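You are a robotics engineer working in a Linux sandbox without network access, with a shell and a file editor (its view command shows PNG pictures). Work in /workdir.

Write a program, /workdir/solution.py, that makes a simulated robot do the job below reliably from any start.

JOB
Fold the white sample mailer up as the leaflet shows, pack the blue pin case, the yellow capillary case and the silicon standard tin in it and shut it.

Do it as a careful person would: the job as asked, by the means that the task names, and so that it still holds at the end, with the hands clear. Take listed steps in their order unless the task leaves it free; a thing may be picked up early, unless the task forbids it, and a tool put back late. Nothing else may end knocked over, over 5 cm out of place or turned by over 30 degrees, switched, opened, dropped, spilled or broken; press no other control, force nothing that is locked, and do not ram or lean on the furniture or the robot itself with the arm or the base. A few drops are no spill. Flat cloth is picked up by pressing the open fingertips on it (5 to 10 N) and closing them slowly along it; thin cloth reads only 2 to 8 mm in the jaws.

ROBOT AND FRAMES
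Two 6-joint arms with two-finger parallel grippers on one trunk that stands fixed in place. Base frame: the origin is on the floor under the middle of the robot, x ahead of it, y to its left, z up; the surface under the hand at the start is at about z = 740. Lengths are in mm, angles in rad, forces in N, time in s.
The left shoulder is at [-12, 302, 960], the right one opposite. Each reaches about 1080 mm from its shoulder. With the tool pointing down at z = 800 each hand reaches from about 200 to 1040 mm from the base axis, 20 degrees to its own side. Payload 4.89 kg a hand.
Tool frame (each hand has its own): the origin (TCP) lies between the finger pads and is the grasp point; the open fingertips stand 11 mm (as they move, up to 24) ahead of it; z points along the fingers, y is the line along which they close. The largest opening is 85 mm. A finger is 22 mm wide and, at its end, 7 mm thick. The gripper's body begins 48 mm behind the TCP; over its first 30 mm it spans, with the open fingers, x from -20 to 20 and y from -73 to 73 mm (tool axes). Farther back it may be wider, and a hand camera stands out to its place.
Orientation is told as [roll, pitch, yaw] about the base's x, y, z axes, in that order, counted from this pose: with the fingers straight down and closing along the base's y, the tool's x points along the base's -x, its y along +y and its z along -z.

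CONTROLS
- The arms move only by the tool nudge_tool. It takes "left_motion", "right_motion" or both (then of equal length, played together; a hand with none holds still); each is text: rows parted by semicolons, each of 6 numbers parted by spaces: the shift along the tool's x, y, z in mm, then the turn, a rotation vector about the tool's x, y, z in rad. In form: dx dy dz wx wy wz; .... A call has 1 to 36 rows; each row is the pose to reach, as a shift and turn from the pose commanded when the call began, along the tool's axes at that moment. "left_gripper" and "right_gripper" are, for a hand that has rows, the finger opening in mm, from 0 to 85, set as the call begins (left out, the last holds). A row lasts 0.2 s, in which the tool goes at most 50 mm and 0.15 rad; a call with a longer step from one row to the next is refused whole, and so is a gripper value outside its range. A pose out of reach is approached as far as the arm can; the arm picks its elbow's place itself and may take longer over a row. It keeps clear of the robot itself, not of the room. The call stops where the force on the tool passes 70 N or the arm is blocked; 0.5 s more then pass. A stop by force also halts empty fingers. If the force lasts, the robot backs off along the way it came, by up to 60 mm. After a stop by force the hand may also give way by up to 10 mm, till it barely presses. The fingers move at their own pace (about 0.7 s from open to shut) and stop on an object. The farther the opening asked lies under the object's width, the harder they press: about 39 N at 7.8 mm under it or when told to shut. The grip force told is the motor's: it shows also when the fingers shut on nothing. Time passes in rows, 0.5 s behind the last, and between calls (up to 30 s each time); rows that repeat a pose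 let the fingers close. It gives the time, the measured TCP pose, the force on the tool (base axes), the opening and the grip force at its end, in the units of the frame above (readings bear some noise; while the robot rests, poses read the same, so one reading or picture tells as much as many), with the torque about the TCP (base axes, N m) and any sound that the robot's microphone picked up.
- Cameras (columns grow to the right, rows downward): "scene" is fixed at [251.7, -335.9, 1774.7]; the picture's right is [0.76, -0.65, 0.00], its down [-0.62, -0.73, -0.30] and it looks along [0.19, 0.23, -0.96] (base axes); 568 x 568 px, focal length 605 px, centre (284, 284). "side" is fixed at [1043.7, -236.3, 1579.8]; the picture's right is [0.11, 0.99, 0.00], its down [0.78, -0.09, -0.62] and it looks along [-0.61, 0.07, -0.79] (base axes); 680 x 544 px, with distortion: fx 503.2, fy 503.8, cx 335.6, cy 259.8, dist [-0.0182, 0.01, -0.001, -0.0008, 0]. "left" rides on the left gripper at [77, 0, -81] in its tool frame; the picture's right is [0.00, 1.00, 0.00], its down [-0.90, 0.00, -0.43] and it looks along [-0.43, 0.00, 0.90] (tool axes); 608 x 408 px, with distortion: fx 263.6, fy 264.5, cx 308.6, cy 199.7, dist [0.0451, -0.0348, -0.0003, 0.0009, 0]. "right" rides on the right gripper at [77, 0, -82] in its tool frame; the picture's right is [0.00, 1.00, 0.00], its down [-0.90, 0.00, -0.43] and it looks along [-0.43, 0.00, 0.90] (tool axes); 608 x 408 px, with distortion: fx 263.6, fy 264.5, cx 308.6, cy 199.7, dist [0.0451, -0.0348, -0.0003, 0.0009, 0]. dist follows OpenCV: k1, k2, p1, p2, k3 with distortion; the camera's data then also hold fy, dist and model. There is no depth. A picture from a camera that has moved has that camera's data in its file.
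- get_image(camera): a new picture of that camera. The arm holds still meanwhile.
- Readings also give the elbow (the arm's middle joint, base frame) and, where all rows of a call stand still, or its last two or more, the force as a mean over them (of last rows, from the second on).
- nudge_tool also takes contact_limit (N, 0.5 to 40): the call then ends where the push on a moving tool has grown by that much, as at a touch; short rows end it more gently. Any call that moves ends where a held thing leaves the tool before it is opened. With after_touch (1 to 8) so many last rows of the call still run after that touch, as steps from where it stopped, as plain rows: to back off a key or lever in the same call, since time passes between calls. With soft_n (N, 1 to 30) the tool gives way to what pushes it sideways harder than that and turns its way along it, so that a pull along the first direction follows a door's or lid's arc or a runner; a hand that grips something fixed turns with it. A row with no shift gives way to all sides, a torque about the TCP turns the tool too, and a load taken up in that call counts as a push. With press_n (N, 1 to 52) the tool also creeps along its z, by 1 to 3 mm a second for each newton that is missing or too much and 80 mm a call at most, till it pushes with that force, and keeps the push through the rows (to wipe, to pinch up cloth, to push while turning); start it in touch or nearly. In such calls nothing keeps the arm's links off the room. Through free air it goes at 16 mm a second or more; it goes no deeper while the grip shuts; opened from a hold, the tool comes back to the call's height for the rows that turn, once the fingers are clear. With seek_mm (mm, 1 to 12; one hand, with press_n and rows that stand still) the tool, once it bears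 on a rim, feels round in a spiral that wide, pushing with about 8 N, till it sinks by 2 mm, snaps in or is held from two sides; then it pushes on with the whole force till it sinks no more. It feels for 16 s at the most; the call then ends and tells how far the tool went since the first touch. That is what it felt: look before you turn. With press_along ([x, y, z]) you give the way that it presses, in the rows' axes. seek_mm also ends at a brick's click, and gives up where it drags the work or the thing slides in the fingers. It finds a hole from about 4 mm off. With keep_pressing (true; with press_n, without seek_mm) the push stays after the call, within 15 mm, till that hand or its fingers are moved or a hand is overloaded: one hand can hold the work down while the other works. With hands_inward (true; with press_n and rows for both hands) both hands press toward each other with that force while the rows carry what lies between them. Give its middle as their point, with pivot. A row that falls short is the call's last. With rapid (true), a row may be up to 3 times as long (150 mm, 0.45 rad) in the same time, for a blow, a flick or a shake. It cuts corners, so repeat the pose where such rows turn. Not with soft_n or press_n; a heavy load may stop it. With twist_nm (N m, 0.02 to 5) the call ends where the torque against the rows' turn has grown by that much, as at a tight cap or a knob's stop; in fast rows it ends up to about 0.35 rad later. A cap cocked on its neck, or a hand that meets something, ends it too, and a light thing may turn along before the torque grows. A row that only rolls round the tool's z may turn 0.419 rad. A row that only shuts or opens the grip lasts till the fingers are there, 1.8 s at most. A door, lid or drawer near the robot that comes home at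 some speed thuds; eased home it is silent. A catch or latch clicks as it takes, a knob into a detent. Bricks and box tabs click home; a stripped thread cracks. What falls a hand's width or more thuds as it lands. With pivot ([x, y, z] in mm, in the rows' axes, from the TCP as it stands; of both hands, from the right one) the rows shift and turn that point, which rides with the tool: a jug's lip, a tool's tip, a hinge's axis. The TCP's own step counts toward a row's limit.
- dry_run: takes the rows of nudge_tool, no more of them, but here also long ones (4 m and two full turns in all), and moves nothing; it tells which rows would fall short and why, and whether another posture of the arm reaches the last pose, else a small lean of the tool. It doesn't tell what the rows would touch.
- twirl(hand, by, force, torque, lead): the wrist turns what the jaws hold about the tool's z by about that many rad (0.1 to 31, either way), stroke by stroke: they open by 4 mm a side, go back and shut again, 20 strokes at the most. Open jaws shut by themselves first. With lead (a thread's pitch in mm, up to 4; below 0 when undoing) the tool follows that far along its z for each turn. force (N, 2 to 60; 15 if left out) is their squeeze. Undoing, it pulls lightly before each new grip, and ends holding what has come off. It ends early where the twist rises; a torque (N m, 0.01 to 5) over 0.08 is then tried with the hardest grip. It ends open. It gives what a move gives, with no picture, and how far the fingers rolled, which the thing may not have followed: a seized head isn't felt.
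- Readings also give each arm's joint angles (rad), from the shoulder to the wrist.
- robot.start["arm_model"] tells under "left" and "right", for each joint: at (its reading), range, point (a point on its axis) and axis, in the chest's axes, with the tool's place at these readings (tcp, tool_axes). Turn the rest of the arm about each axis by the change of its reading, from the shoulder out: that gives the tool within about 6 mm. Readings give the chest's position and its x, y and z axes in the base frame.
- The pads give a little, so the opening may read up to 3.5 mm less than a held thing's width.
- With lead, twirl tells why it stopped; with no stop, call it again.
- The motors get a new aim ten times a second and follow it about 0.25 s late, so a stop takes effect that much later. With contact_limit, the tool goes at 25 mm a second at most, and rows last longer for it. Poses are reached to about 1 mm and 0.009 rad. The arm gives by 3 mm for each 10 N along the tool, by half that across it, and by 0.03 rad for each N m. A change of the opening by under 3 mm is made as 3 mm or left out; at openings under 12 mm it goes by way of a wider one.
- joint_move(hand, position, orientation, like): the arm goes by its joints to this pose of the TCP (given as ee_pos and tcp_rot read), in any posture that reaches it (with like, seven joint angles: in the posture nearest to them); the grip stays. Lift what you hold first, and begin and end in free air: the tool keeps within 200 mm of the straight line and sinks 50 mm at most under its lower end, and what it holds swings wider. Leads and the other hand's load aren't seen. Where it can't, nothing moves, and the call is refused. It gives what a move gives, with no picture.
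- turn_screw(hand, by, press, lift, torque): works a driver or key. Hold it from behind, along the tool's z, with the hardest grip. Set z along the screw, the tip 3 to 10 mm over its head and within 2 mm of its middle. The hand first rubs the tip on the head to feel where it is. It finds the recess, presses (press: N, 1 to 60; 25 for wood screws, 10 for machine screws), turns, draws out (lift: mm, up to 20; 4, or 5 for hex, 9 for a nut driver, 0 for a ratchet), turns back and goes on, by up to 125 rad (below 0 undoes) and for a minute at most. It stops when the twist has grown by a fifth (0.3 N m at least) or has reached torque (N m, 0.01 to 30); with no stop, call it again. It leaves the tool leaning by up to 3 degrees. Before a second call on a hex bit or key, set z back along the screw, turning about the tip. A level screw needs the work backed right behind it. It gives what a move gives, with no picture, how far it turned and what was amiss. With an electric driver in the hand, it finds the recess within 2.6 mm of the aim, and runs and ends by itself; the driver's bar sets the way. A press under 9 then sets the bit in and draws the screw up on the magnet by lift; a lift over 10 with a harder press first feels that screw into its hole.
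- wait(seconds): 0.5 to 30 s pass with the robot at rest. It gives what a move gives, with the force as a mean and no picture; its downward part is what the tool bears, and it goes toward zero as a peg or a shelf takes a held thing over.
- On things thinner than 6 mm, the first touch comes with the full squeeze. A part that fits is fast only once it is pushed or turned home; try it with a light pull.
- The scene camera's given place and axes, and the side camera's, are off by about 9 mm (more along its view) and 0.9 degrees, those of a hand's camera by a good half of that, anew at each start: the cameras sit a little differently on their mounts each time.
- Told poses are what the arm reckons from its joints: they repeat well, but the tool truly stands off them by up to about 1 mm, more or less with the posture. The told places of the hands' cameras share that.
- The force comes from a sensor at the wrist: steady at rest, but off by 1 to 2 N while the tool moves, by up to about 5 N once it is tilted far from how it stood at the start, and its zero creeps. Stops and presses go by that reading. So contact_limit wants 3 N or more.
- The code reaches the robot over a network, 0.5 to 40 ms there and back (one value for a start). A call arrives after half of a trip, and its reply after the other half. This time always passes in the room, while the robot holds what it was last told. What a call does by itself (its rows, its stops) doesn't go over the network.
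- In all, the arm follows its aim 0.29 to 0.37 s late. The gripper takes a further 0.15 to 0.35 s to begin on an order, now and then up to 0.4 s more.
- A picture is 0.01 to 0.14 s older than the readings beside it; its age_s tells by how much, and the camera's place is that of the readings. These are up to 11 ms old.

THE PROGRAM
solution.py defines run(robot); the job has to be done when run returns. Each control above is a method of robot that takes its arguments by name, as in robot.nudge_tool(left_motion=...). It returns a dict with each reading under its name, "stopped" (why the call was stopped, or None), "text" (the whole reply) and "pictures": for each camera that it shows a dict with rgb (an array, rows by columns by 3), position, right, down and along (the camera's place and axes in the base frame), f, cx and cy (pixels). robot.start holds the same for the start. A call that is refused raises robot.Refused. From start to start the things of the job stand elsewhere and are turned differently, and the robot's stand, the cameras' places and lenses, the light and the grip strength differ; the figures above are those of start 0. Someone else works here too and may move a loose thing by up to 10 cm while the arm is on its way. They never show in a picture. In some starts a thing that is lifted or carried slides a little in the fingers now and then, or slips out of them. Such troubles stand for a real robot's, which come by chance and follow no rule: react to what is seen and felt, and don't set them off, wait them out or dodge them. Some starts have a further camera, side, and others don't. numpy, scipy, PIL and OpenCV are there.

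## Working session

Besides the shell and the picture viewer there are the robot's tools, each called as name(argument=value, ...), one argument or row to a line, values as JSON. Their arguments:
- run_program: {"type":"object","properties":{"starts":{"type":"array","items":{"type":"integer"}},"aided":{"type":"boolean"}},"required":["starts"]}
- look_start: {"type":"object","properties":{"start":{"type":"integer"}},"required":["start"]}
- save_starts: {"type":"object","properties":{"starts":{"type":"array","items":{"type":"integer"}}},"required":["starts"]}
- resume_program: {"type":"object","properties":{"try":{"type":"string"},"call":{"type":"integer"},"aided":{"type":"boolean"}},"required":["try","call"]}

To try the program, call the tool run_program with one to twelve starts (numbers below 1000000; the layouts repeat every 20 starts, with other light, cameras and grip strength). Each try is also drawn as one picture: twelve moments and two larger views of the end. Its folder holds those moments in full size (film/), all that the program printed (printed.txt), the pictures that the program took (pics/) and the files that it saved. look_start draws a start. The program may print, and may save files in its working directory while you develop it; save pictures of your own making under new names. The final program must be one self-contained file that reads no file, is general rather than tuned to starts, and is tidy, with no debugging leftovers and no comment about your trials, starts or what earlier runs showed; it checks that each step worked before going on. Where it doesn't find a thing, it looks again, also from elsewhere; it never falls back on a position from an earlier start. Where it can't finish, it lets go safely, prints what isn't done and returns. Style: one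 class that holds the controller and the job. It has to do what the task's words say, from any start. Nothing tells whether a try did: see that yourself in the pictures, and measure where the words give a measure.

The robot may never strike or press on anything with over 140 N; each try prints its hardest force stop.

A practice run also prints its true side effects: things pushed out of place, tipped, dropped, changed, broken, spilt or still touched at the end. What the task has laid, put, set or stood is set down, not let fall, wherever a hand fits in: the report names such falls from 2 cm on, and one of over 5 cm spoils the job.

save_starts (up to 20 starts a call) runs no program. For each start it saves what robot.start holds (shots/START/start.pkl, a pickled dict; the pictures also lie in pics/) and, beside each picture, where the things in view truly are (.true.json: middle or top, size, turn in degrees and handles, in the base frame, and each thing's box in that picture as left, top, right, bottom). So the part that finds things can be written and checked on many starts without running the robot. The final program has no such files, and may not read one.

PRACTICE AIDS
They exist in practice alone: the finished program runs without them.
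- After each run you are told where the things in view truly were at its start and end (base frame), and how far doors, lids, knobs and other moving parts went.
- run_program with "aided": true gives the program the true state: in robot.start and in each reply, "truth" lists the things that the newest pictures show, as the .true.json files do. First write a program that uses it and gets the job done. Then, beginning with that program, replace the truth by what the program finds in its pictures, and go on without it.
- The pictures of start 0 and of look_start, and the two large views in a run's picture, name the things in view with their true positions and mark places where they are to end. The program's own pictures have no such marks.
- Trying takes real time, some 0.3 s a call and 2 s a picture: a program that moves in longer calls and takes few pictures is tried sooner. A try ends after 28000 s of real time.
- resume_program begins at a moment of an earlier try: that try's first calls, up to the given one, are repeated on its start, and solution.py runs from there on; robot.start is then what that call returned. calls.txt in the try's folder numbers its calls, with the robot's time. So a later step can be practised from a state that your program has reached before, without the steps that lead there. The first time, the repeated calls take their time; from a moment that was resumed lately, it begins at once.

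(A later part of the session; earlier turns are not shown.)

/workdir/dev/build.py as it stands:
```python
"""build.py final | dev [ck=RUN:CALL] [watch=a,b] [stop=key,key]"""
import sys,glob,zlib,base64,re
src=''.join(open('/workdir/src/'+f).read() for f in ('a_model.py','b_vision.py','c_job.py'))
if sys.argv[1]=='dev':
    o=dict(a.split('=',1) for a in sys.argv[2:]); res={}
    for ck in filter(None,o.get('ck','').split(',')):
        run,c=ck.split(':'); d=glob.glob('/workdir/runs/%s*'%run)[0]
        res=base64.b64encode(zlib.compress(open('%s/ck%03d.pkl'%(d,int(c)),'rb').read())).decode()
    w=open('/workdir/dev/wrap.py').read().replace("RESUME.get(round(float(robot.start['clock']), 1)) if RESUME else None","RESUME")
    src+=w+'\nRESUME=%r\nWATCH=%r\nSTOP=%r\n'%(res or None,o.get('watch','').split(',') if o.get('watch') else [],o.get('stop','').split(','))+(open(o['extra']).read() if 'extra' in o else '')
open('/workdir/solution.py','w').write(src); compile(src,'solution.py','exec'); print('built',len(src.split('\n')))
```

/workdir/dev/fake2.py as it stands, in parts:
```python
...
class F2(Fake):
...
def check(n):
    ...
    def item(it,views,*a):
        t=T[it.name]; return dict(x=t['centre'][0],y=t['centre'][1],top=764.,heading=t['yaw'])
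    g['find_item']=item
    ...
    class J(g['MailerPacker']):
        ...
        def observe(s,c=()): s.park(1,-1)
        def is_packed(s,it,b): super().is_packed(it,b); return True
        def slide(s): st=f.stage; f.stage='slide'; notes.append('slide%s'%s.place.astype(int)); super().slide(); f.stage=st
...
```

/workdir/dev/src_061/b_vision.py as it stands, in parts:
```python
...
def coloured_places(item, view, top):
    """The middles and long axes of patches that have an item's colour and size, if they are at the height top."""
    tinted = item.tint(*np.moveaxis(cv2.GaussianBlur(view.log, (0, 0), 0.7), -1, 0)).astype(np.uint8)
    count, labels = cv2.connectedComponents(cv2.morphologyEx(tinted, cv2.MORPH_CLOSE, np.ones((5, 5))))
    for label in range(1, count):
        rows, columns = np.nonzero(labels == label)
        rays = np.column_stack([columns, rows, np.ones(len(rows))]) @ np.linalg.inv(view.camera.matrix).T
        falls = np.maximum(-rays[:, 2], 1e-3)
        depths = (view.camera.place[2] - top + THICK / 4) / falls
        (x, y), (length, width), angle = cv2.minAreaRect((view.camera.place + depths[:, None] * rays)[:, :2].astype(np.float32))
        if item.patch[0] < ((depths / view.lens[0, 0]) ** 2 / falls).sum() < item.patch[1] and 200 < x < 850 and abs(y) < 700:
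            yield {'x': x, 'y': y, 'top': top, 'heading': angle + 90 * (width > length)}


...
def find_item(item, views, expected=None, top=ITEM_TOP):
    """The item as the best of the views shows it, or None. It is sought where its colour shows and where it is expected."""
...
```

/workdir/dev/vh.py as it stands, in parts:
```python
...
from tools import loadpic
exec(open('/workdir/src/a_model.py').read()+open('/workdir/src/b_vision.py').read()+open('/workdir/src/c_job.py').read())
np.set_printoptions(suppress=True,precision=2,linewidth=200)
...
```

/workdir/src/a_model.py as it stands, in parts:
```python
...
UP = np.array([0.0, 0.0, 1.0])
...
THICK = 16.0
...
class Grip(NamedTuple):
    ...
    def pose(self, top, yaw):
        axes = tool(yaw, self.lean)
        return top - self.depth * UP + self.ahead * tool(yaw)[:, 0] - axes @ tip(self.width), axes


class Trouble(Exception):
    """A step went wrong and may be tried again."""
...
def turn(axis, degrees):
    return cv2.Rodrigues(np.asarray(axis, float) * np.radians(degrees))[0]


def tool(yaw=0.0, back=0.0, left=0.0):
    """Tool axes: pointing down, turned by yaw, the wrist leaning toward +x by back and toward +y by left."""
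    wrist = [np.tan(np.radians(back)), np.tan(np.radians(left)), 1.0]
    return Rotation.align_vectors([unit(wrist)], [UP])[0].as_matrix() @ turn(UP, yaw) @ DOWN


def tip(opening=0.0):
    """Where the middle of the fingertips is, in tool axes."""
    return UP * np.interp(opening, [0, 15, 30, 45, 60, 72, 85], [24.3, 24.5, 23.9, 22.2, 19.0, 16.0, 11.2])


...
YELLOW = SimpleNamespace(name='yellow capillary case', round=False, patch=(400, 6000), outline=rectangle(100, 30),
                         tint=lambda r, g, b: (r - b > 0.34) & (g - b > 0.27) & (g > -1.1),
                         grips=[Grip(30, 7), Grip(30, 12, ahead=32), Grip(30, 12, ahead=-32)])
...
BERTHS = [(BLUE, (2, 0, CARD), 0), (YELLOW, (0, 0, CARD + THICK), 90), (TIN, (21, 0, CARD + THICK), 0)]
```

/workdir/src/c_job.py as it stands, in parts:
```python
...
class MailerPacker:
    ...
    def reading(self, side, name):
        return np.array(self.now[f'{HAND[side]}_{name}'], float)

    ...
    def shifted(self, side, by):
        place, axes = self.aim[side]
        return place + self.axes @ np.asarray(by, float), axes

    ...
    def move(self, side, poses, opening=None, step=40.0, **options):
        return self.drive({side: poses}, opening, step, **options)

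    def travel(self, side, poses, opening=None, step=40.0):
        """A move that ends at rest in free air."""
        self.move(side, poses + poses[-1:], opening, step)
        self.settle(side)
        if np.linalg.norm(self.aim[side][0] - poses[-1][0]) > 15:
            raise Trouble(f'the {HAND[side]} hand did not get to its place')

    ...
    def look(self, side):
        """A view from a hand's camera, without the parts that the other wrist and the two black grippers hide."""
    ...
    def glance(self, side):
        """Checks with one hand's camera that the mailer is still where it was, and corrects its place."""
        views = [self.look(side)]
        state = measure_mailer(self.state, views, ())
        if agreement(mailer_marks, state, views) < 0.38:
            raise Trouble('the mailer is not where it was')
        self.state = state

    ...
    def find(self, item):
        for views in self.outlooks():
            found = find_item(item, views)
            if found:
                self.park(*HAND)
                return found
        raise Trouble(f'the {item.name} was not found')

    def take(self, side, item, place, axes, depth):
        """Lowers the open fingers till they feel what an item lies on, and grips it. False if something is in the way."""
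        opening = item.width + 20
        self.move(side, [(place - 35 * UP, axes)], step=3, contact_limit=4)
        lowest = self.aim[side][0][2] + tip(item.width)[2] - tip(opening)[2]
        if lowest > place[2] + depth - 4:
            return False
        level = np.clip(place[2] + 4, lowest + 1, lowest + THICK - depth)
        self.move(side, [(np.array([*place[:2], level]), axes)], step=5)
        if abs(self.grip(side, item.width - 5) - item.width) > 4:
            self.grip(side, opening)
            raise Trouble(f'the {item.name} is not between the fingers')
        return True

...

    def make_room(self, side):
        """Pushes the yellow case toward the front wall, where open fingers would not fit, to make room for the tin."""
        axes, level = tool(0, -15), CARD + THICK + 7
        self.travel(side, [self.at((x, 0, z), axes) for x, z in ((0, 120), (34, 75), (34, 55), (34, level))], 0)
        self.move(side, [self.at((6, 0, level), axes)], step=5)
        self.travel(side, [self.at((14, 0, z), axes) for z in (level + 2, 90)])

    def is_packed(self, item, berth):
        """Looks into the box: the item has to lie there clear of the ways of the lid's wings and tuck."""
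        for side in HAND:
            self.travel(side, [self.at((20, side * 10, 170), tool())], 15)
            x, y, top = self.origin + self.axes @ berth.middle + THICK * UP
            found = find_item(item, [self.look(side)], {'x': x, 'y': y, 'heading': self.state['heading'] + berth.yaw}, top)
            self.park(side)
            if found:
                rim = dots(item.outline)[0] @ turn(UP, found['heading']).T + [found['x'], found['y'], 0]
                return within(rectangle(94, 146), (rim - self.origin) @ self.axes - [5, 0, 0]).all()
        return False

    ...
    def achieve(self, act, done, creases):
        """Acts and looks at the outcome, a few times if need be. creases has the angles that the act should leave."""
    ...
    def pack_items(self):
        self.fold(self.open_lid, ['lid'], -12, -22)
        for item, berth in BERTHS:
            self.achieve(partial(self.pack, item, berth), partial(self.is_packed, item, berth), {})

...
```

```bash
cd /workdir; python3 - <<'E'
p='src/a_model.py'; s=open(p).read()
s=s.replace('''        axes = tool(yaw, self.lean)
        return top''','''        axes = tool(yaw) @ turn((0, 1, 0), self.lean)
        return top''')
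open(p,'w').write(s)
p='src/b_vision.py'; s=open(p).read()
s=s.replace("'heading': angle + 90 * (width > length)}","'heading': 0 if item.round else angle + 90 * (width > length)}")
open(p,'w').write(s)
p='src/c_job.py'; s=open(p).read()
a=s.index("    def take(self"); b=s.index("    def make_room(self")
new='''    def take(self, side, item, found, grip):
        """Comes down on an item in stages, looking each time, till the fingers feel what it lies on, and grips it.

        The hand's camera is kept on the inner side. False if something is in the way."""
        def grasp():
            yaw = (found['heading'] + grip.turned - side * 40 + 90) % 180 - 90 + side * 40
            return grip.pose(np.array([found['x'], found['y'], found['top']]), yaw)
        opening = min(grip.width + 20, 85)
        place, axes = grasp()
        self.travel(side, [(place + height * UP, axes) for height in (220, 150)], opening)
        for _ in range(4):
            found = find_item(item, [self.look(side)], found)
            if not found:
                raise Trouble(f'the {item.name} is not where it was')
            place, axes = grasp()
            above = place + 35 * UP
            if np.linalg.norm(above - self.aim[side][0]) < 5 or self.move(side, [(above, axes)] * 2, step=5, contact_limit=6):
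                break
        self.move(side, [(place - 35 * UP, axes)], step=3, contact_limit=4)
        lowest = self.aim[side][0][2] + tip(grip.width)[2] - tip(opening)[2]
        if lowest > place[2] + grip.depth - 4:
            self.travel(side, [self.shifted(side, 80 * UP)])
            return False
        level = np.clip(place[2] + 4, lowest + 1, lowest + THICK - grip.depth)
        self.move(side, [(np.array([*place[:2], level]), axes)], step=5)
        if abs(self.grip(side, grip.width - 5) - grip.width) > 4:
            self.grip(side, opening)
            raise Trouble(f'the {item.name} is not between the fingers')
        return True

    def free(self, side, item, found):
        """Takes a hemmed-in item as best it can, moves it toward the mailer and shoves its neighbours off with it."""
        along, across, _ = turn(UP, found['heading']).T
        for grip in item.grips[1:]:
            if self.take(side, item, found, grip):
                place, axes = self.aim[side]
                inward = place + 20 * along * np.sign(along @ (self.origin - place))
                way = [place, inward, inward + 24 * across, inward - 24 * across, inward]
                self.move(side, [(point + 2 * UP, axes) for point in way] + [(inward, axes)], step=5, contact_limit=8)
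                self.grip(side, min(grip.width + 12, 85))
                return

    def pack(self, item, berth, heading):
        def over(shift):
            return grip.pose(self.origin + self.axes @ np.add(berth, shift) + THICK * UP, self.state['heading'] + side * heading)
        found, grip = self.find(item), item.grips[0]
        side = 1 if found['y'] > self.state['y'] else -1
        if not self.take(side, item, found, grip):
            self.free(side, item, found)
            raise Trouble(f'something was in the way to the {item.name}')
        self.carried = side, self.aim[side]
        self.travel(side, [self.shifted(side, height * UP) for height in (10, 160)], step=25)
        self.travel(side, [over((-35, side * 200, 120))], step=30)
        self.glance(-side)
        self.travel(side, [over(shift) for shift in ((-15, 0, 110), (-10, 0, 90), (0, 0, 70), (0, 0, 18))], step=20)
        if self.reading(side, 'grasp_force') < 5:
            raise Trouble(f'the {item.name} has slipped from the fingers')
        self.move(side, [over(-4 * UP)], step=3, contact_limit=3.5)
        self.carried = None
        self.grip(side, grip.width + 6)
        self.travel(side, [over(height * UP) for height in (12, 24, 70)], step=20)
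        if item is YELLOW:
            self.make_room(side)
        self.travel(side, [self.shifted(side, (-20, 0, 70))])

'''
s=s[:a]+new+s[b:]
s=s.replace("def is_packed(self, item, berth):","def is_packed(self, item, berth, heading):").replace("self.axes @ berth.middle + THICK","self.axes @ berth + THICK").replace("self.state['heading'] + berth.yaw}","self.state['heading'] + heading}")
s=s.replace("""        for item, berth in BERTHS:
            self.achieve(partial(self.pack, item, berth), partial(self.is_packed, item, berth), {})""","""        for berth in BERTHS:
            self.achieve(partial(self.pack, *berth), partial(self.is_packed, *berth), {})""")
open(p,'w').write(s)
p='dev/fake2.py'; s=open(p).read()
s=s.replace("def is_packed(s,it,b): super().is_packed(it,b); return True","def is_packed(s,*a): super().is_packed(*a); return True").replace("heading=t['yaw'])","heading=0 if it.round else t['yaw'])")
open(p,'w').write(s)
E
python3 dev/fake2.py | cut -c1-220; python3 dev/build.py dev ck=061_start130:238 watch=free "stop=fold_wing 1"
```

```text
0(463 -155 -32) t=613 slide[440   0   0] front_wall hands 3 @54
1(427 -56 11) t=608 slide[440   0   0] pack blue post 24 r@408 | pack blue shelf 23 r@408
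2(476 -45 16) t=610 slide[430   0   0] pack blue post 3 r@405 | pack blue shelf 2 r@410
3(375 -70 1) t=610 slide[440   0   0] 
4(388 11 -8) t=605 slide[440   0   0] front_wall hands 3 @51 | pack blue joint 6 r2@409
5(476 -92 0) t=608 slide[440   0   0] front_wall hands 3 @52
6(375 -4 4) t=609 slide[410  10  -3] ears -1 joint 10 r2@181
7(360 -43 14) t=606 slide[400 -30   6] ears -1 joint 8 r2@182 | ears 1 joint 10 l2@219
8(379 -33 -7) t=606 slide[440   0   0] front_wall hands 3 @50 | pack yell joint 9 r2@444
9(478 29 7) t=606 slide[440   0   0] 
10(415 96 17) t=608 slide[430  20   0] 
11(372 21 4) t=609 slide[440   0   0] pack blue joint 8 r2@409
12(466 17 0) t=608 slide[440  20   0] front_wall hands 3 @51
13(406 83 -50) t=612 slide[440 -10   0] back_wall laundry  4 l@116 | ears 1 laundry  13 l@208
14(479 -8 2) t=607 slide[440   0   0] 
15(376 8 32) t=611 slide[440  20   0] ears 1 laundry  13 l@205 | pack blue stand 5 r@412 | pack sili joint 9 l2@490
16(403 65 18) t=605 slide[420 -10   0] 
17(441 76 -23) t=607 slide[440  10   0] front_wall hands 3 @51
18(441 -66 -29) t=611 slide[440   0   0] front_wall hands 3 @53
19(366 82 -27) t=607 slide[440  70   0] raise_front_wall arms 11 upperw3@11 | front_wall arms 11 upperw3@45 | front_wall hands 3 @51 | ears -1 post 22 rarm@169 | ears 1 joint 8 l2@221 | pack blue joint 10 r2@410
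built 1380
```

resume_program(
  try="061_start130",
  call=238,
  aided=true,
)

```text
start 130: the program ran to its end; ended at 810 s after 98 calls; force stops 0; side effects: none; picture: runs/063_start130/film.png
truly, at the start (base frame, mm): white sample mailer middle [415.0, 96.0, 741.0], turned -73.0 degrees; blue pin case middle [552.0, -273.0, 756.0], turned -80.0 degrees; white sample mailer inside top [419.0, 97.0, 743.0], turned -73.0 degrees; yellow capillary case middle [473.0, -287.0, 756.0], turned -80.0 degrees; silicon standard tin middle [475.0, 379.0, 756.0], turned 92.0 degrees; white sample mailer tuck flap middle [654.0, 169.0, 741.0], turned to -0.0 degrees (shut 90.0, open 0.0); white sample mailer left lid wing middle [547.0, 243.0, 741.0], turned to 0.0 degrees (shut 90.0, open 0.0); white sample mailer lid middle [577.0, 145.0, 741.0], turned to -0.0 degrees (shut 90.0, open 0.0); dispatch board middle [507.0, -281.0, 744.0], turned -80.0 degrees; laundry basket middle [805.0, 380.0, 785.0], turned 180.0 degrees; blue lab t-shirt middle [827.0, 388.0, 788.0], its own corners (two of the hem, then the upper outer ends) [[819.0, 482.0, 748.0], [847.0, 378.0, 746.0], [698.0, 468.0, 756.0], [887.0, 458.0, 745.0]], the middle of its top edge [795.0, 277.0, 748.0], 12% lying open; white sample mailer right inner wall middle [472.0, -92.0, 741.0], turned to -0.0 degrees (shut 90.0, open 0.0); white sample mailer left back ear middle [464.0, 224.0, 741.0], turned to 0.0 degrees (shut 90.0, open 0.0); white sample mailer right lid wing middle [606.0, 48.0, 741.0], turned to 0.0 degrees (shut 90.0, open 0.0); white sample mailer back wall middle [497.0, 121.0, 741.0], turned to -0.0 degrees (shut 90.0, open 0.0); mailer leaflet middle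 [816.0, -29.0, 873.0], turned -91.0 degrees
truly, at the end (base frame, mm): white sample mailer middle [424.0, 20.0, 741.0], turned -88.0 degrees; blue pin case middle [425.0, 19.0, 751.0], turned 2.0 degrees; white sample mailer inside top [428.0, 20.0, 743.0], turned -88.0 degrees; yellow capillary case middle [400.0, 19.0, 767.0], turned -89.0 degrees; silicon standard tin middle [447.0, 19.0, 767.0], turned 94.0 degrees; white sample mailer left lid wing middle [492.0, 124.0, 855.0], turned to 0.2 degrees (shut 90.0, open 0.0); white sample mailer right lid wing middle [499.0, -79.0, 855.0], turned to -1.5 degrees (shut 90.0, open 0.0); white sample mailer left wall top middle [421.0, 105.0, 809.0], turned to 93.4 degrees (shut 90.0, open 0.0); white sample mailer right wall top middle [426.0, -65.0, 809.0], turned to 93.6 degrees (shut 90.0, open 0.0); white sample mailer tuck flap middle [528.0, 23.0, 929.0], turned to -1.5 degrees (shut 90.0, open 0.0); white sample mailer left outer wall middle [421.0, 109.0, 776.0], turned to 89.6 degrees (shut 90.0, open 0.0); white sample mailer right outer wall middle [426.0, -68.0, 776.0], turned to 89.6 degrees (shut 90.0, open 0.0); white sample mailer right front ear middle [398.0, -66.0, 774.0], turned to 89.5 degrees (shut 90.0, open 0.0); white sample mailer left inner wall middle [421.0, 101.0, 776.0], turned to 86.0 degrees (shut 90.0, open 0.0); white sample mailer right inner wall middle [426.0, -61.0, 776.0], turned to 85.8 degrees (shut 90.0, open 0.0); white sample mailer lid middle [495.0, 22.0, 855.0], turned to -22.3 degrees (shut 90.0, open 0.0)
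truly, parts that move: white sample mailer tuck flap turns from 90 (shut) to 0 (open) degrees: -0 at the start, -1.5 to -0 on the way, -1.5 at the end; white sample mailer left lid wing turns from 90 (shut) to 0 (open) degrees: 0 at the start, 0 to 0.2 on the way, 0.2 at the end; white sample mailer lid turns from 90 (shut) to 0 (open) degrees: -0 at the start, -22.3 to -0 on the way, -22.3 at the end; white sample mailer right inner wall turns from 90 (shut) to 0 (open) degrees: -0 at the start, -0 to 85.8 on the way, 85.8 at the end; white sample mailer left back ear turns from 90 (shut) to 0 (open) degrees: 0 at the start, 0 to 0 on the way, 0 at the end; white sample mailer right lid wing turns from 90 (shut) to 0 (open) degrees: 0 at the start, -1.5 to 0 on the way, -1.5 at the end; white sample mailer back wall turns from 90 (shut) to 0 (open) degrees: -0 at the start, -0 to 89.3 on the way, 89.3 at the end; white sample mailer left wall top turns from 90 (shut) to 0 (open) degrees: 93.4 at the start, 93.4 to 93.4 on the way, 93.4 at the end
```

```bash
cd /workdir; cut -c1-130 runs/063_start130/log.txt | head -70
```

```text
== pack blue pin case c238 t606
  item blue p c240 t606 [ 554.1 -274.5  756.5  100. ] a0.91 ([552.0, -273.0, 756.0], -80.0, 0)
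  item blue p c242 t610 [ 551.8 -273.9  762.4  100.4] a0.92 ([552.0, -273.0, 756.0], -80.0, 0)
     take r c243 F [-1. -1.  0.] tip [ 117. -287.   50.] w71 
  item blue p c244 t616 [ 552.1 -274.1  761.4  100.3] a0.90 ([552.0, -273.0, 756.0], -80.0, 0)
     take r c245 F [-0.  0.  2.] tip [ 118. -287.   23.] w71 
  item blue p c248 t624 [ 552.8 -273.3  759.1  100.2] a0.81 ([552.0, -273.0, 756.0], -80.0, 0)
     take r c249 F [-0. -0.  0.] tip [ 120. -297.   44.] w85 
  item blue p c250 t629 [ 552.8 -273.2  760.7  100.6] a0.88 ([552.0, -273.0, 756.0], -80.0, 0)
     take r c251 F [-0.  1.  1.] tip [ 120. -296.    8.] w85 
     free r c255 F [-0.  0. -0.] tip [ 116. -276.   12.] w80 Bac=89 Lid=-22 lRid=93 rbEar=90 rWal=90 rRid=94 rLin=86 x=424 y=20 he
     free r c257 F [-0.  0.  1.] tip [ 116. -276.   13.] w85 Bac=89 Lid=-22 lRid=93 rbEar=90 rWal=90 rRid=94 rLin=86 x=424 y=20 he
Trying again: something was in the way to the blue pin case.
     withdraw r c258 F [-0.  0.  0.] tip [ 115. -276.  189.] w85 
  OBS c261 t653 a0.66 424 19 2 Fro=90 Bac=90 Lid=-24 
  item blue p c263 t662 [ 552.  -261.6  756.8  100.4] a0.89 ([548.0, -254.0, 756.0], -80.0, 0)
== pack blue pin case c264 t665
  item blue p c266 t665 [ 552.6 -255.8  754.9  100.2] a0.88 ([548.0, -254.0, 756.0], -80.0, 0)
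  item blue p c268 t669 [ 547.9 -254.6  761.8  100.5] a0.93 ([548.0, -254.0, 756.0], -80.0, 0)
     take r c269 F [-1.  0.  0.] tip [ 114. -267.   49.] w70 
  item blue p c270 t674 [ 548.5 -255.1  761.5  100.5] a0.92 ([548.0, -254.0, 756.0], -80.0, 0)
     take r c271 F [-0. -0.  1.] tip [ 113. -267.   17.] w70 
  gll c276 t686 a0.64 424 19 2 
     pack r c278 F [-1. -0.  0.] tip [-7. -1. 14.] w50 
  OBS c284 t700 a0.66 423 19 2 Fro=91 Bac=90 Lid=-24 
  item blue p c286 t708 [425.5  17.8 757.6   1.8] a0.93 ([425.0, 19.0, 751.0], 2.0, 0)
== pack yellow capillary case c287 t711
  item yellow c289 t711 [ 493.2 -295.6  759.8  100.3] a0.90 ([492.0, -293.0, 756.0], -80.0, 0)
  item yellow c291 t715 [ 492.2 -294.9  761.4  100.7] a0.91 ([492.0, -293.0, 756.0], -80.0, 0)
     take r c292 F [-0.  0.  0.] tip [  58. -316.   52.] w50 
  item yellow c293 t720 [ 492.7 -294.4  762.   100.7] a0.92 ([492.0, -293.0, 756.0], -80.0, 0)
     take r c294 F [-0.  0.  2.] tip [  59. -316.    8.] w50 
  gll c299 t732 a0.65 423 19 2 
     pack r c301 F [-1.  0.  1.] tip [-0.  0. 28.] w30 
  OBS c310 t753 a0.64 423 19 2 Fro=94 Bac=90 Lid=-25 
  item yellow c312 t762 [399.8  18.1 775.9  91.5] a0.93 ([400.0, 19.0, 767.0], -89.0, 0)
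== pack silicon standard tin c313 t764
  item silico c315 t764 [472.2 375.2 768.6   0. ] a0.80 ([475.0, 379.0, 756.0], 92.0, 0)
  item silico c317 t767 [472.6 378.  768.    0. ] a0.81 ([475.0, 379.0, 756.0], 92.0, 0)
     take l c318 F [ 1.  0. -0.] tip [ 61. 358.  57.] w62 
  item silico c319 t773 [471.9 377.9 766.8   0. ] a0.74 ([475.0, 379.0, 756.0], 92.0, 0)
     take l c320 F [ 1.  0. -0.] tip [ 61. 358.  10.] w62 
  glr c325 t785 a0.64 423 19 2 
     pack l c327 F [ 0.  0. -1.] tip [21. -0. 27.] w43 
  OBS c333 t799 a0.63 424 19 2 Fro=94 Bac=91 Lid=-25 
  item silico c335 t808 [443.7  18.7 784.1   1.9] a0.84 ([447.0, 19.0, 767.0], 94.0, 0)
END c336 t810
```

```bash
cd /workdir; sed -i 's/inward + 24 \* across, inward - 24 \* across/inward + 30 * across, inward - 30 * across/' src/c_job.py; python3 dev/build.py dev
```

```text
built 1380
```

run_program(
  starts=[200,201,202,203,208,211,212,213,215,216,218,219],
  aided=false,
)

```text
start 200: the program ran to its end; ended at 929 s after 389 calls; force stops 0; side effects: none; picture: runs/064_start200/film.png
truly, at the start (base frame, mm): white sample mailer middle [463.0, -155.0, 741.0], turned -122.0 degrees; blue pin case middle [404.0, -446.0, 756.0], turned 47.0 degrees; white sample mailer inside top [466.0, -157.0, 743.0], turned -122.0 degrees; yellow capillary case middle [462.0, -501.0, 756.0], turned 47.0 degrees; silicon standard tin middle [561.0, 222.0, 756.0], turned -110.0 degrees; white sample mailer left inner wall middle [568.0, 11.0, 741.0], turned to -0.0 degrees (shut 90.0, open 0.0); white sample mailer left wall top middle [548.0, -20.0, 741.0], turned to -0.0 degrees (shut 90.0, open 0.0); white sample mailer left outer wall middle [528.0, -51.0, 741.0], turned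 to -0.0 degrees (shut 90.0, open 0.0); white sample mailer left front ear middle [449.0, -19.0, 741.0], turned to -0.0 degrees (shut 90.0, open 0.0); white sample mailer left back ear middle [591.0, -109.0, 741.0], turned to 0.0 degrees (shut 90.0, open 0.0); dispatch board middle [436.0, -477.0, 744.0], turned 47.0 degrees; standards board middle [551.0, 226.0, 744.0], turned -110.0 degrees; white sample mailer left lid wing middle [660.0, -159.0, 741.0], turned to 0.0 degrees (shut 90.0, open 0.0); lint-free cloth middle [667.0, -698.0, 851.0], its own corners [[762.0, -762.0, 851.0], [731.0, -608.0, 852.0], [576.0, -636.0, 853.0], [607.0, -790.0, 851.0]], 100% lying open; white sample mailer front wall middle [391.0, -109.0, 741.0], turned to 0.0 degrees (shut 90.0, open 0.0); mailer leaflet middle [821.0, -136.0, 873.0], turned -87.0 degrees
truly, at the end (base frame, mm): white sample mailer middle [413.0, -23.0, 741.0], turned -85.0 degrees; blue pin case middle [415.0, -23.0, 751.0], turned 5.0 degrees; white sample mailer inside top [417.0, -22.0, 743.0], turned -85.0 degrees; yellow capillary case middle [389.0, -25.0, 767.0], turned -86.0 degrees; silicon standard tin middle [438.0, -20.0, 767.0], turned -67.0 degrees; white sample mailer left wall top middle [406.0, 62.0, 809.0], turned to 93.0 degrees (shut 90.0, open 0.0); white sample mailer right wall top middle [420.0, -108.0, 809.0], turned to 93.4 degrees (shut 90.0, open 0.0); white sample mailer left lid wing middle [408.0, 52.0, 784.0], turned to 94.3 degrees (shut 90.0, open 0.0); white sample mailer left outer wall middle [406.0, 66.0, 776.0], turned to 89.6 degrees (shut 90.0, open 0.0); white sample mailer right front ear middle [390.0, -110.0, 774.0], turned to 89.5 degrees (shut 90.0, open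 0.0); white sample mailer right lid wing middle [420.0, -96.0, 784.0], turned to 97.1 degrees (shut 90.0, open 0.0); white sample mailer right outer wall middle [420.0, -111.0, 776.0], turned to 89.6 degrees (shut 90.0, open 0.0); white sample mailer left front ear middle [377.0, 60.0, 774.0], turned to 89.5 degrees (shut 90.0, open 0.0); white sample mailer left inner wall middle [406.0, 58.0, 776.0], turned to 86.4 degrees (shut 90.0, open 0.0); white sample mailer right inner wall middle [419.0, -104.0, 776.0], turned to 86.0 degrees (shut 90.0, open 0.0); white sample mailer left back ear middle [434.0, 64.0, 774.0], turned to 89.5 degrees (shut 90.0, open 0.0)
truly, parts that move: white sample mailer left inner wall turns from 90 (shut) to 0 (open) degrees: -0 at the start, -0 to 109.6 on the way, 86.4 at the end; white sample mailer left wall top turns from 90 (shut) to 0 (open) degrees: -0 at the start, -0.5 to 100.2 on the way, 93 at the end; white sample mailer left outer wall turns from 90 (shut) to 0 (open) degrees: -0 at the start, -0 to 90.4 on the way, 89.6 at the end; white sample mailer left front ear turns from 90 (shut) to 0 (open) degrees: -0 at the start, -16.5 to 161.3 on the way, 89.5 at the end; white sample mailer left back ear turns from 90 (shut) to 0 (open) degrees: 0 at the start, -17.9 to 150.8 on the way, 89.5 at the end; white sample mailer left lid wing turns from 90 (shut) to 0 (open) degrees: 0 at the start, 0 to 168.2 on the way, 94.3 at the end; white sample mailer front wall turns from 90 (shut) to 0 (open) degrees: 0 at the start, 0 to 142.4 on the way, 89.2 at the end; white sample mailer right outer wall turns from 90 (shut) to 0 (open) degrees: -0 at the start, -0 to 90.4 on the way, 89.6 at the end

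start 201: the program ran to its end; ended at 796 s after 335 calls; force stops 0; side effects: none; picture: runs/064_start201/film.png
truly, at the start (base frame, mm): white sample mailer middle [427.0, -57.0, 741.0], turned -79.0 degrees; blue pin case middle [477.0, -456.0, 756.0], turned -137.0 degrees; white sample mailer inside top [431.0, -56.0, 743.0], turned -79.0 degrees; yellow capillary case middle [422.0, -398.0, 756.0], turned -137.0 degrees; silicon standard tin middle [518.0, 278.0, 756.0], turned 26.0 degrees; white sample mailer left lid wing middle [573.0, 76.0, 741.0], turned to 0.0 degrees (shut 90.0, open 0.0); white sample mailer left back ear middle [488.0, 65.0, 741.0], turned to 0.0 degrees (shut 90.0, open 0.0); white sample mailer lid middle [593.0, -24.0, 741.0], turned to -0.0 degrees (shut 90.0, open 0.0); white sample mailer back wall middle [511.0, -40.0, 741.0], turned to -0.0 degrees (shut 90.0, open 0.0); lint-free cloth middle [666.0, -648.0, 851.0], its own corners [[761.0, -712.0, 851.0], [731.0, -558.0, 852.0], [576.0, -586.0, 853.0], [607.0, -740.0, 851.0]], 100% lying open; dispatch board middle [446.0, -423.0, 744.0], turned -136.0 degrees; white sample mailer left outer wall middle [403.0, 64.0, 741.0], turned to -0.0 degrees (shut 90.0, open 0.0); white sample mailer tuck flap middle [672.0, -9.0, 741.0], turned to -0.0 degrees (shut 90.0, open 0.0); white sample mailer left wall top middle [396.0, 100.0, 741.0], turned to -0.0 degrees (shut 90.0, open 0.0); white sample mailer left inner wall middle [389.0, 136.0, 741.0], turned to -0.0 degrees (shut 90.0, open 0.0); standards board middle [522.0, 269.0, 744.0], turned 26.0 degrees
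truly, at the end (base frame, mm): white sample mailer middle [418.0, 0.0, 741.0], turned -86.0 degrees; blue pin case middle [415.0, -1.0, 751.0], turned -176.0 degrees; white sample mailer inside top [422.0, 0.0, 743.0], turned -86.0 degrees; yellow capillary case middle [422.0, -398.0, 756.0], turned -136.0 degrees; silicon standard tin middle [518.0, 278.0, 756.0], turned 26.0 degrees; white sample mailer left lid wing middle [483.0, 107.0, 855.0], turned to 0.6 degrees (shut 90.0, open 0.0); white sample mailer right lid wing middle [497.0, -97.0, 855.0], turned to -1.1 degrees (shut 90.0, open 0.0); white sample mailer left wall top middle [412.0, 85.0, 809.0], turned to 93.3 degrees (shut 90.0, open 0.0); white sample mailer right wall top middle [424.0, -85.0, 809.0], turned to 93.7 degrees (shut 90.0, open 0.0); white sample mailer tuck flap middle [523.0, 7.0, 929.0], turned to -1.5 degrees (shut 90.0, open 0.0); white sample mailer left outer wall middle [412.0, 88.0, 776.0], turned to 89.6 degrees (shut 90.0, open 0.0); white sample mailer right outer wall middle [424.0, -88.0, 776.0], turned to 89.6 degrees (shut 90.0, open 0.0); white sample mailer right front ear middle [395.0, -87.0, 774.0], turned to 89.5 degrees (shut 90.0, open 0.0); white sample mailer left inner wall middle [412.0, 81.0, 776.0], turned to 86.1 degrees (shut 90.0, open 0.0); white sample mailer right inner wall middle [423.0, -81.0, 776.0], turned to 85.7 degrees (shut 90.0, open 0.0); white sample mailer left front ear middle [384.0, 83.0, 774.0], turned to 89.5 degrees (shut 90.0, open 0.0)
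truly, parts that move: white sample mailer left lid wing turns from 90 (shut) to 0 (open) degrees: 0 at the start, 0 to 1 on the way, 0.6 at the end; white sample mailer left back ear turns from 90 (shut) to 0 (open) degrees: 0 at the start, -17 to 154.4 on the way, 89.5 at the end; white sample mailer lid turns from 90 (shut) to 0 (open) degrees: -0 at the start, -49.5 to 1.2 on the way, -22.7 at the end; white sample mailer back wall turns from 90 (shut) to 0 (open) degrees: -0 at the start, -0 to 143.9 on the way, 89.2 at the end; white sample mailer left outer wall turns from 90 (shut) to 0 (open) degrees: -0 at the start, -0 to 90.4 on the way, 89.6 at the end; white sample mailer tuck flap turns from 90 (shut) to 0 (open) degrees: -0 at the start, -4.3 to -0 on the way, -1.5 at the end; white sample mailer left wall top turns from 90 (shut) to 0 (open) degrees: -0 at the start, -0.4 to 100.2 on the way, 93.3 at the end; white sample mailer left inner wall turns from 90 (shut) to 0 (open) degrees: -0 at the start, -0 to 109.4 on the way, 86.1 at the end

start 202: the program ran to its end; ended at 942 s after 397 calls; force stops 0; side effects: none; picture: runs/064_start202/film.png
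truly, at the start (base frame, mm): white sample mailer middle [476.0, -45.0, 741.0], turned -74.0 degrees; blue pin case middle [587.0, -496.0, 756.0], turned -137.0 degrees; white sample mailer inside top [480.0, -44.0, 743.0], turned -74.0 degrees; yellow capillary case middle [532.0, -437.0, 756.0], turned -137.0 degrees; silicon standard tin middle [564.0, 226.0, 756.0], turned 144.0 degrees; dispatch board middle [556.0, -463.0, 744.0], turned -137.0 degrees; white sample mailer left back ear middle [527.0, 82.0, 741.0], turned to 0.0 degrees (shut 90.0, open 0.0); white sample mailer back wall middle [558.0, -22.0, 741.0], turned to -0.0 degrees (shut 90.0, open 0.0); white sample mailer right inner wall middle [529.0, -234.0, 741.0], turned to -0.0 degrees (shut 90.0, open 0.0); white sample mailer left lid wing middle [610.0, 99.0, 741.0], turned to 0.0 degrees (shut 90.0, open 0.0); white sample mailer lid middle [639.0, 1.0, 741.0], turned to -0.0 degrees (shut 90.0, open 0.0); white sample mailer right wall top middle [519.0, -199.0, 741.0], turned to -0.0 degrees (shut 90.0, open 0.0); white sample mailer left outer wall middle [442.0, 73.0, 741.0], turned to -0.0 degrees (shut 90.0, open 0.0); white sample mailer left wall top middle [432.0, 109.0, 741.0], turned to -0.0 degrees (shut 90.0, open 0.0); white sample mailer tuck flap middle [716.0, 23.0, 741.0], turned to -0.0 degrees (shut 90.0, open 0.0); white sample mailer right front ear middle [424.0, -171.0, 741.0], turned to -0.0 degrees (shut 90.0, open 0.0)
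truly, at the end (base frame, mm): white sample mailer middle [422.0, -14.0, 741.0], turned -88.0 degrees; blue pin case middle [424.0, -13.0, 751.0], turned -178.0 degrees; white sample mailer inside top [426.0, -14.0, 743.0], turned -88.0 degrees; yellow capillary case middle [398.0, -16.0, 767.0], turned 93.0 degrees; silicon standard tin middle [445.0, -12.0, 767.0], turned 147.0 degrees; white sample mailer right wall top middle [426.0, -99.0, 809.0], turned to 93.4 degrees (shut 90.0, open 0.0); white sample mailer left wall top middle [419.0, 71.0, 809.0], turned to 92.9 degrees (shut 90.0, open 0.0); white sample mailer right lid wing middle [427.0, -88.0, 784.0], turned to 95.6 degrees (shut 90.0, open 0.0); white sample mailer left lid wing middle [420.0, 61.0, 784.0], turned to 94.0 degrees (shut 90.0, open 0.0); white sample mailer right outer wall middle [426.0, -102.0, 776.0], turned to 89.6 degrees (shut 90.0, open 0.0); white sample mailer right front ear middle [397.0, -100.0, 774.0], turned to 89.5 degrees (shut 90.0, open 0.0); white sample mailer left outer wall middle [419.0, 75.0, 776.0], turned to 89.6 degrees (shut 90.0, open 0.0); white sample mailer right inner wall middle [426.0, -95.0, 776.0], turned to 86.0 degrees (shut 90.0, open 0.0); white sample mailer left front ear middle [390.0, 70.0, 774.0], turned to 89.5 degrees (shut 90.0, open 0.0); white sample mailer left inner wall middle [419.0, 67.0, 776.0], turned to 86.5 degrees (shut 90.0, open 0.0); white sample mailer left back ear middle [447.0, 72.0, 774.0], turned to 89.5 degrees (shut 90.0, open 0.0)
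truly, parts that move: white sample mailer left back ear turns from 90 (shut) to 0 (open) degrees: 0 at the start, -14.8 to 152.4 on the way, 89.5 at the end; white sample mailer back wall turns from 90 (shut) to 0 (open) degrees: -0 at the start, -0 to 143.3 on the way, 91 at the end; white sample mailer right inner wall turns from 90 (shut) to 0 (open) degrees: -0 at the start, -0 to 109.5 on the way, 86 at the end; white sample mailer left lid wing turns from 90 (shut) to 0 (open) degrees: 0 at the start, 0 to 168.5 on the way, 94 at the end; white sample mailer lid turns from 90 (shut) to 0 (open) degrees: -0 at the start, -48.6 to 89.3 on the way, 89.3 at the end; white sample mailer right wall top turns from 90 (shut) to 0 (open) degrees: -0 at the start, -0 to 95.3 on the way, 93.4 at the end; white sample mailer left outer wall turns from 90 (shut) to 0 (open) degrees: -0 at the start, -0.1 to 90.4 on the way, 89.6 at the end; white sample mailer left wall top turns from 90 (shut) to 0 (open) degrees: -0 at the start, -0.4 to 100.1 on the way, 92.9 at the end

start 203: the program ran to its end; ended at 959 s after 371 calls; force stops 0; side effects: none; picture: runs/064_start203/film.png
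truly, at the start (base frame, mm): white sample mailer middle [375.0, -70.0, 741.0], turned -89.0 degrees; blue pin case middle [505.0, -357.0, 756.0], turned 71.0 degrees; white sample mailer inside top [379.0, -70.0, 743.0], turned -89.0 degrees; yellow capillary case middle [580.0, -383.0, 756.0], turned 71.0 degrees; silicon standard tin middle [471.0, 237.0, 756.0], turned 180.0 degrees; dispatch board middle [547.0, -372.0, 744.0], turned 71.0 degrees; white sample mailer left lid wing middle [542.0, 35.0, 741.0], turned to 0.0 degrees (shut 90.0, open 0.0); white sample mailer right inner wall middle [379.0, -266.0, 741.0], turned to -0.0 degrees (shut 90.0, open 0.0); mailer leaflet middle [766.0, -88.0, 873.0], turned -89.0 degrees; white sample mailer left back ear middle [457.0, 39.0, 741.0], turned to 0.0 degrees (shut 90.0, open 0.0); white sample mailer lid middle [545.0, -67.0, 741.0], turned to -0.0 degrees (shut 90.0, open 0.0); lint-free cloth middle [617.0, -648.0, 851.0], its own corners [[712.0, -712.0, 851.0], [681.0, -558.0, 852.0], [526.0, -586.0, 853.0], [557.0, -740.0, 851.0]], 100% lying open; white sample mailer tuck flap middle [625.0, -65.0, 741.0], turned to -0.0 degrees (shut 90.0, open 0.0); white sample mailer right wall top middle [379.0, -230.0, 741.0], turned to -0.0 degrees (shut 90.0, open 0.0); white sample mailer back wall middle [461.0, -69.0, 741.0], turned to -0.0 degrees (shut 90.0, open 0.0); white sample mailer right back ear middle [462.0, -176.0, 741.0], turned to 0.0 degrees (shut 90.0, open 0.0)
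truly, at the end (base frame, mm): white sample mailer middle [436.0, -43.0, 741.0], turned -88.0 degrees; blue pin case middle [437.0, -42.0, 751.0], turned -178.0 degrees; white sample mailer inside top [440.0, -43.0, 743.0], turned -88.0 degrees; yellow capillary case middle [413.0, -43.0, 767.0], turned 92.0 degrees; silicon standard tin middle [459.0, -42.0, 767.0], turned 179.0 degrees; white sample mailer right wall top middle [439.0, -128.0, 809.0], turned to 92.8 degrees (shut 90.0, open 0.0); white sample mailer left wall top middle [433.0, 42.0, 809.0], turned to 92.9 degrees (shut 90.0, open 0.0); white sample mailer right lid wing middle [439.0, -117.0, 785.0], turned to 96.0 degrees (shut 90.0, open 0.0); white sample mailer left lid wing middle [434.0, 32.0, 785.0], turned to 94.9 degrees (shut 90.0, open 0.0); white sample mailer right outer wall middle [439.0, -131.0, 776.0], turned to 89.6 degrees (shut 90.0, open 0.0); white sample mailer left outer wall middle [433.0, 46.0, 776.0], turned to 89.6 degrees (shut 90.0, open 0.0); white sample mailer right front ear middle [409.0, -129.0, 774.0], turned to 89.5 degrees (shut 90.0, open 0.0); white sample mailer left front ear middle [404.0, 41.0, 774.0], turned to 89.4 degrees (shut 90.0, open 0.0); white sample mailer right inner wall middle [438.0, -124.0, 776.0], turned to 86.6 degrees (shut 90.0, open 0.0); white sample mailer left inner wall middle [433.0, 38.0, 776.0], turned to 86.4 degrees (shut 90.0, open 0.0); white sample mailer left back ear middle [461.0, 43.0, 774.0], turned to 89.5 degrees (shut 90.0, open 0.0)
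truly, parts that move: white sample mailer left lid wing turns from 90 (shut) to 0 (open) degrees: 0 at the start, -0.5 to 170.7 on the way, 94.9 at the end; white sample mailer right inner wall turns from 90 (shut) to 0 (open) degrees: -0 at the start, -0 to 109.5 on the way, 86.6 at the end; white sample mailer left back ear turns from 90 (shut) to 0 (open) degrees: 0 at the start, -7.9 to 152.6 on the way, 89.5 at the end; white sample mailer lid turns from 90 (shut) to 0 (open) degrees: -0 at the start, -49 to 88.8 on the way, 88.8 at the end; white sample mailer tuck flap turns from 90 (shut) to 0 (open) degrees: -0 at the start, -4.4 to 112.5 on the way, 90.9 at the end; white sample mailer right wall top turns from 90 (shut) to 0 (open) degrees: -0 at the start, -0 to 98.4 on the way, 92.8 at the end; white sample mailer back wall turns from 90 (shut) to 0 (open) degrees: -0 at the start, -0 to 140.1 on the way, 91.1 at the end; white sample mailer right back ear turns from 90 (shut) to 0 (open) degrees: 0 at the start, -7.9 to 153.6 on the way, 89.5 at the end

start 208: the program ran to its end; ended at 988 s after 371 calls; force stops 0; side effects: none; picture: runs/064_start208/film.png
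truly, at the start (base frame, mm): white sample mailer middle [379.0, -34.0, 741.0], turned -97.0 degrees; blue pin case middle [431.0, -334.0, 756.0], turned -65.0 degrees; white sample mailer inside top [383.0, -34.0, 743.0], turned -97.0 degrees; yellow capillary case middle [359.0, -368.0, 756.0], turned -65.0 degrees; silicon standard tin middle [500.0, 330.0, 756.0], turned -121.0 degrees; white sample mailer left lid wing middle [559.0, 46.0, 741.0], turned to 0.0 degrees (shut 90.0, open 0.0); white sample mailer left back ear middle [476.0, 62.0, 741.0], turned to 0.0 degrees (shut 90.0, open 0.0); mailer leaflet middle [771.0, -28.0, 873.0], turned -91.0 degrees; lint-free cloth middle [616.0, -598.0, 851.0], its own corners [[711.0, -662.0, 851.0], [681.0, -508.0, 852.0], [526.0, -536.0, 853.0], [557.0, -690.0, 851.0]], 100% lying open; sponge middle [810.0, -600.0, 866.0]; white sample mailer lid middle [547.0, -56.0, 741.0], turned to -0.0 degrees (shut 90.0, open 0.0); white sample mailer tuck flap middle [626.0, -66.0, 741.0], turned to -0.0 degrees (shut 90.0, open 0.0); white sample mailer left wall top middle [399.0, 125.0, 741.0], turned to -0.0 degrees (shut 90.0, open 0.0); white sample mailer back wall middle [464.0, -45.0, 741.0], turned to -0.0 degrees (shut 90.0, open 0.0); white sample mailer left outer wall middle [395.0, 88.0, 741.0], turned to -0.0 degrees (shut 90.0, open 0.0); white sample mailer left inner wall middle [404.0, 161.0, 741.0], turned to -0.0 degrees (shut 90.0, open 0.0)
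truly, at the end (base frame, mm): white sample mailer middle [439.0, 6.0, 741.0], turned -89.0 degrees; blue pin case middle [442.0, 6.0, 751.0], turned 1.0 degrees; white sample mailer inside top [443.0, 6.0, 743.0], turned -89.0 degrees; yellow capillary case middle [417.0, 6.0, 767.0], turned -89.0 degrees; silicon standard tin middle [460.0, 7.0, 767.0], turned -120.0 degrees; white sample mailer right wall top middle [441.0, -79.0, 809.0], turned to 93.6 degrees (shut 90.0, open 0.0); white sample mailer left wall top middle [436.0, 91.0, 809.0], turned to 93.3 degrees (shut 90.0, open 0.0); white sample mailer right lid wing middle [441.0, -68.0, 785.0], turned to 96.8 degrees (shut 90.0, open 0.0); white sample mailer left lid wing middle [438.0, 81.0, 785.0], turned to 95.6 degrees (shut 90.0, open 0.0); white sample mailer right outer wall middle [441.0, -82.0, 776.0], turned to 89.6 degrees (shut 90.0, open 0.0); white sample mailer left outer wall middle [436.0, 95.0, 776.0], turned to 89.6 degrees (shut 90.0, open 0.0); white sample mailer right front ear middle [412.0, -80.0, 774.0], turned to 89.5 degrees (shut 90.0, open 0.0); white sample mailer left front ear middle [407.0, 91.0, 774.0], turned to 89.4 degrees (shut 90.0, open 0.0); white sample mailer right inner wall middle [441.0, -75.0, 776.0], turned to 85.8 degrees (shut 90.0, open 0.0); white sample mailer left inner wall middle [436.0, 88.0, 776.0], turned to 86.1 degrees (shut 90.0, open 0.0); white sample mailer left back ear middle [465.0, 92.0, 774.0], turned to 89.5 degrees (shut 90.0, open 0.0)
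truly, parts that move: white sample mailer left lid wing turns from 90 (shut) to 0 (open) degrees: 0 at the start, -0.5 to 171.4 on the way, 95.6 at the end; white sample mailer left back ear turns from 90 (shut) to 0 (open) degrees: 0 at the start, -10.1 to 155 on the way, 89.5 at the end; white sample mailer lid turns from 90 (shut) to 0 (open) degrees: -0 at the start, -49 to 89.1 on the way, 89.1 at the end; white sample mailer tuck flap turns from 90 (shut) to 0 (open) degrees: -0 at the start, -4.4 to 113.8 on the way, 90.6 at the end; white sample mailer left wall top turns from 90 (shut) to 0 (open) degrees: -0 at the start, -0.4 to 100.2 on the way, 93.3 at the end; white sample mailer back wall turns from 90 (shut) to 0 (open) degrees: -0 at the start, -0 to 141.1 on the way, 91 at the end; white sample mailer left outer wall turns from 90 (shut) to 0 (open) degrees: -0 at the start, -0.2 to 90.4 on the way, 89.6 at the end; white sample mailer left inner wall turns from 90 (shut) to 0 (open) degrees: -0 at the start, -0 to 109.5 on the way, 86.1 at the end

start 211: the program ran to its end; ended at 871 s after 371 calls; force stops 0; side effects: none; picture: runs/064_start211/film.png
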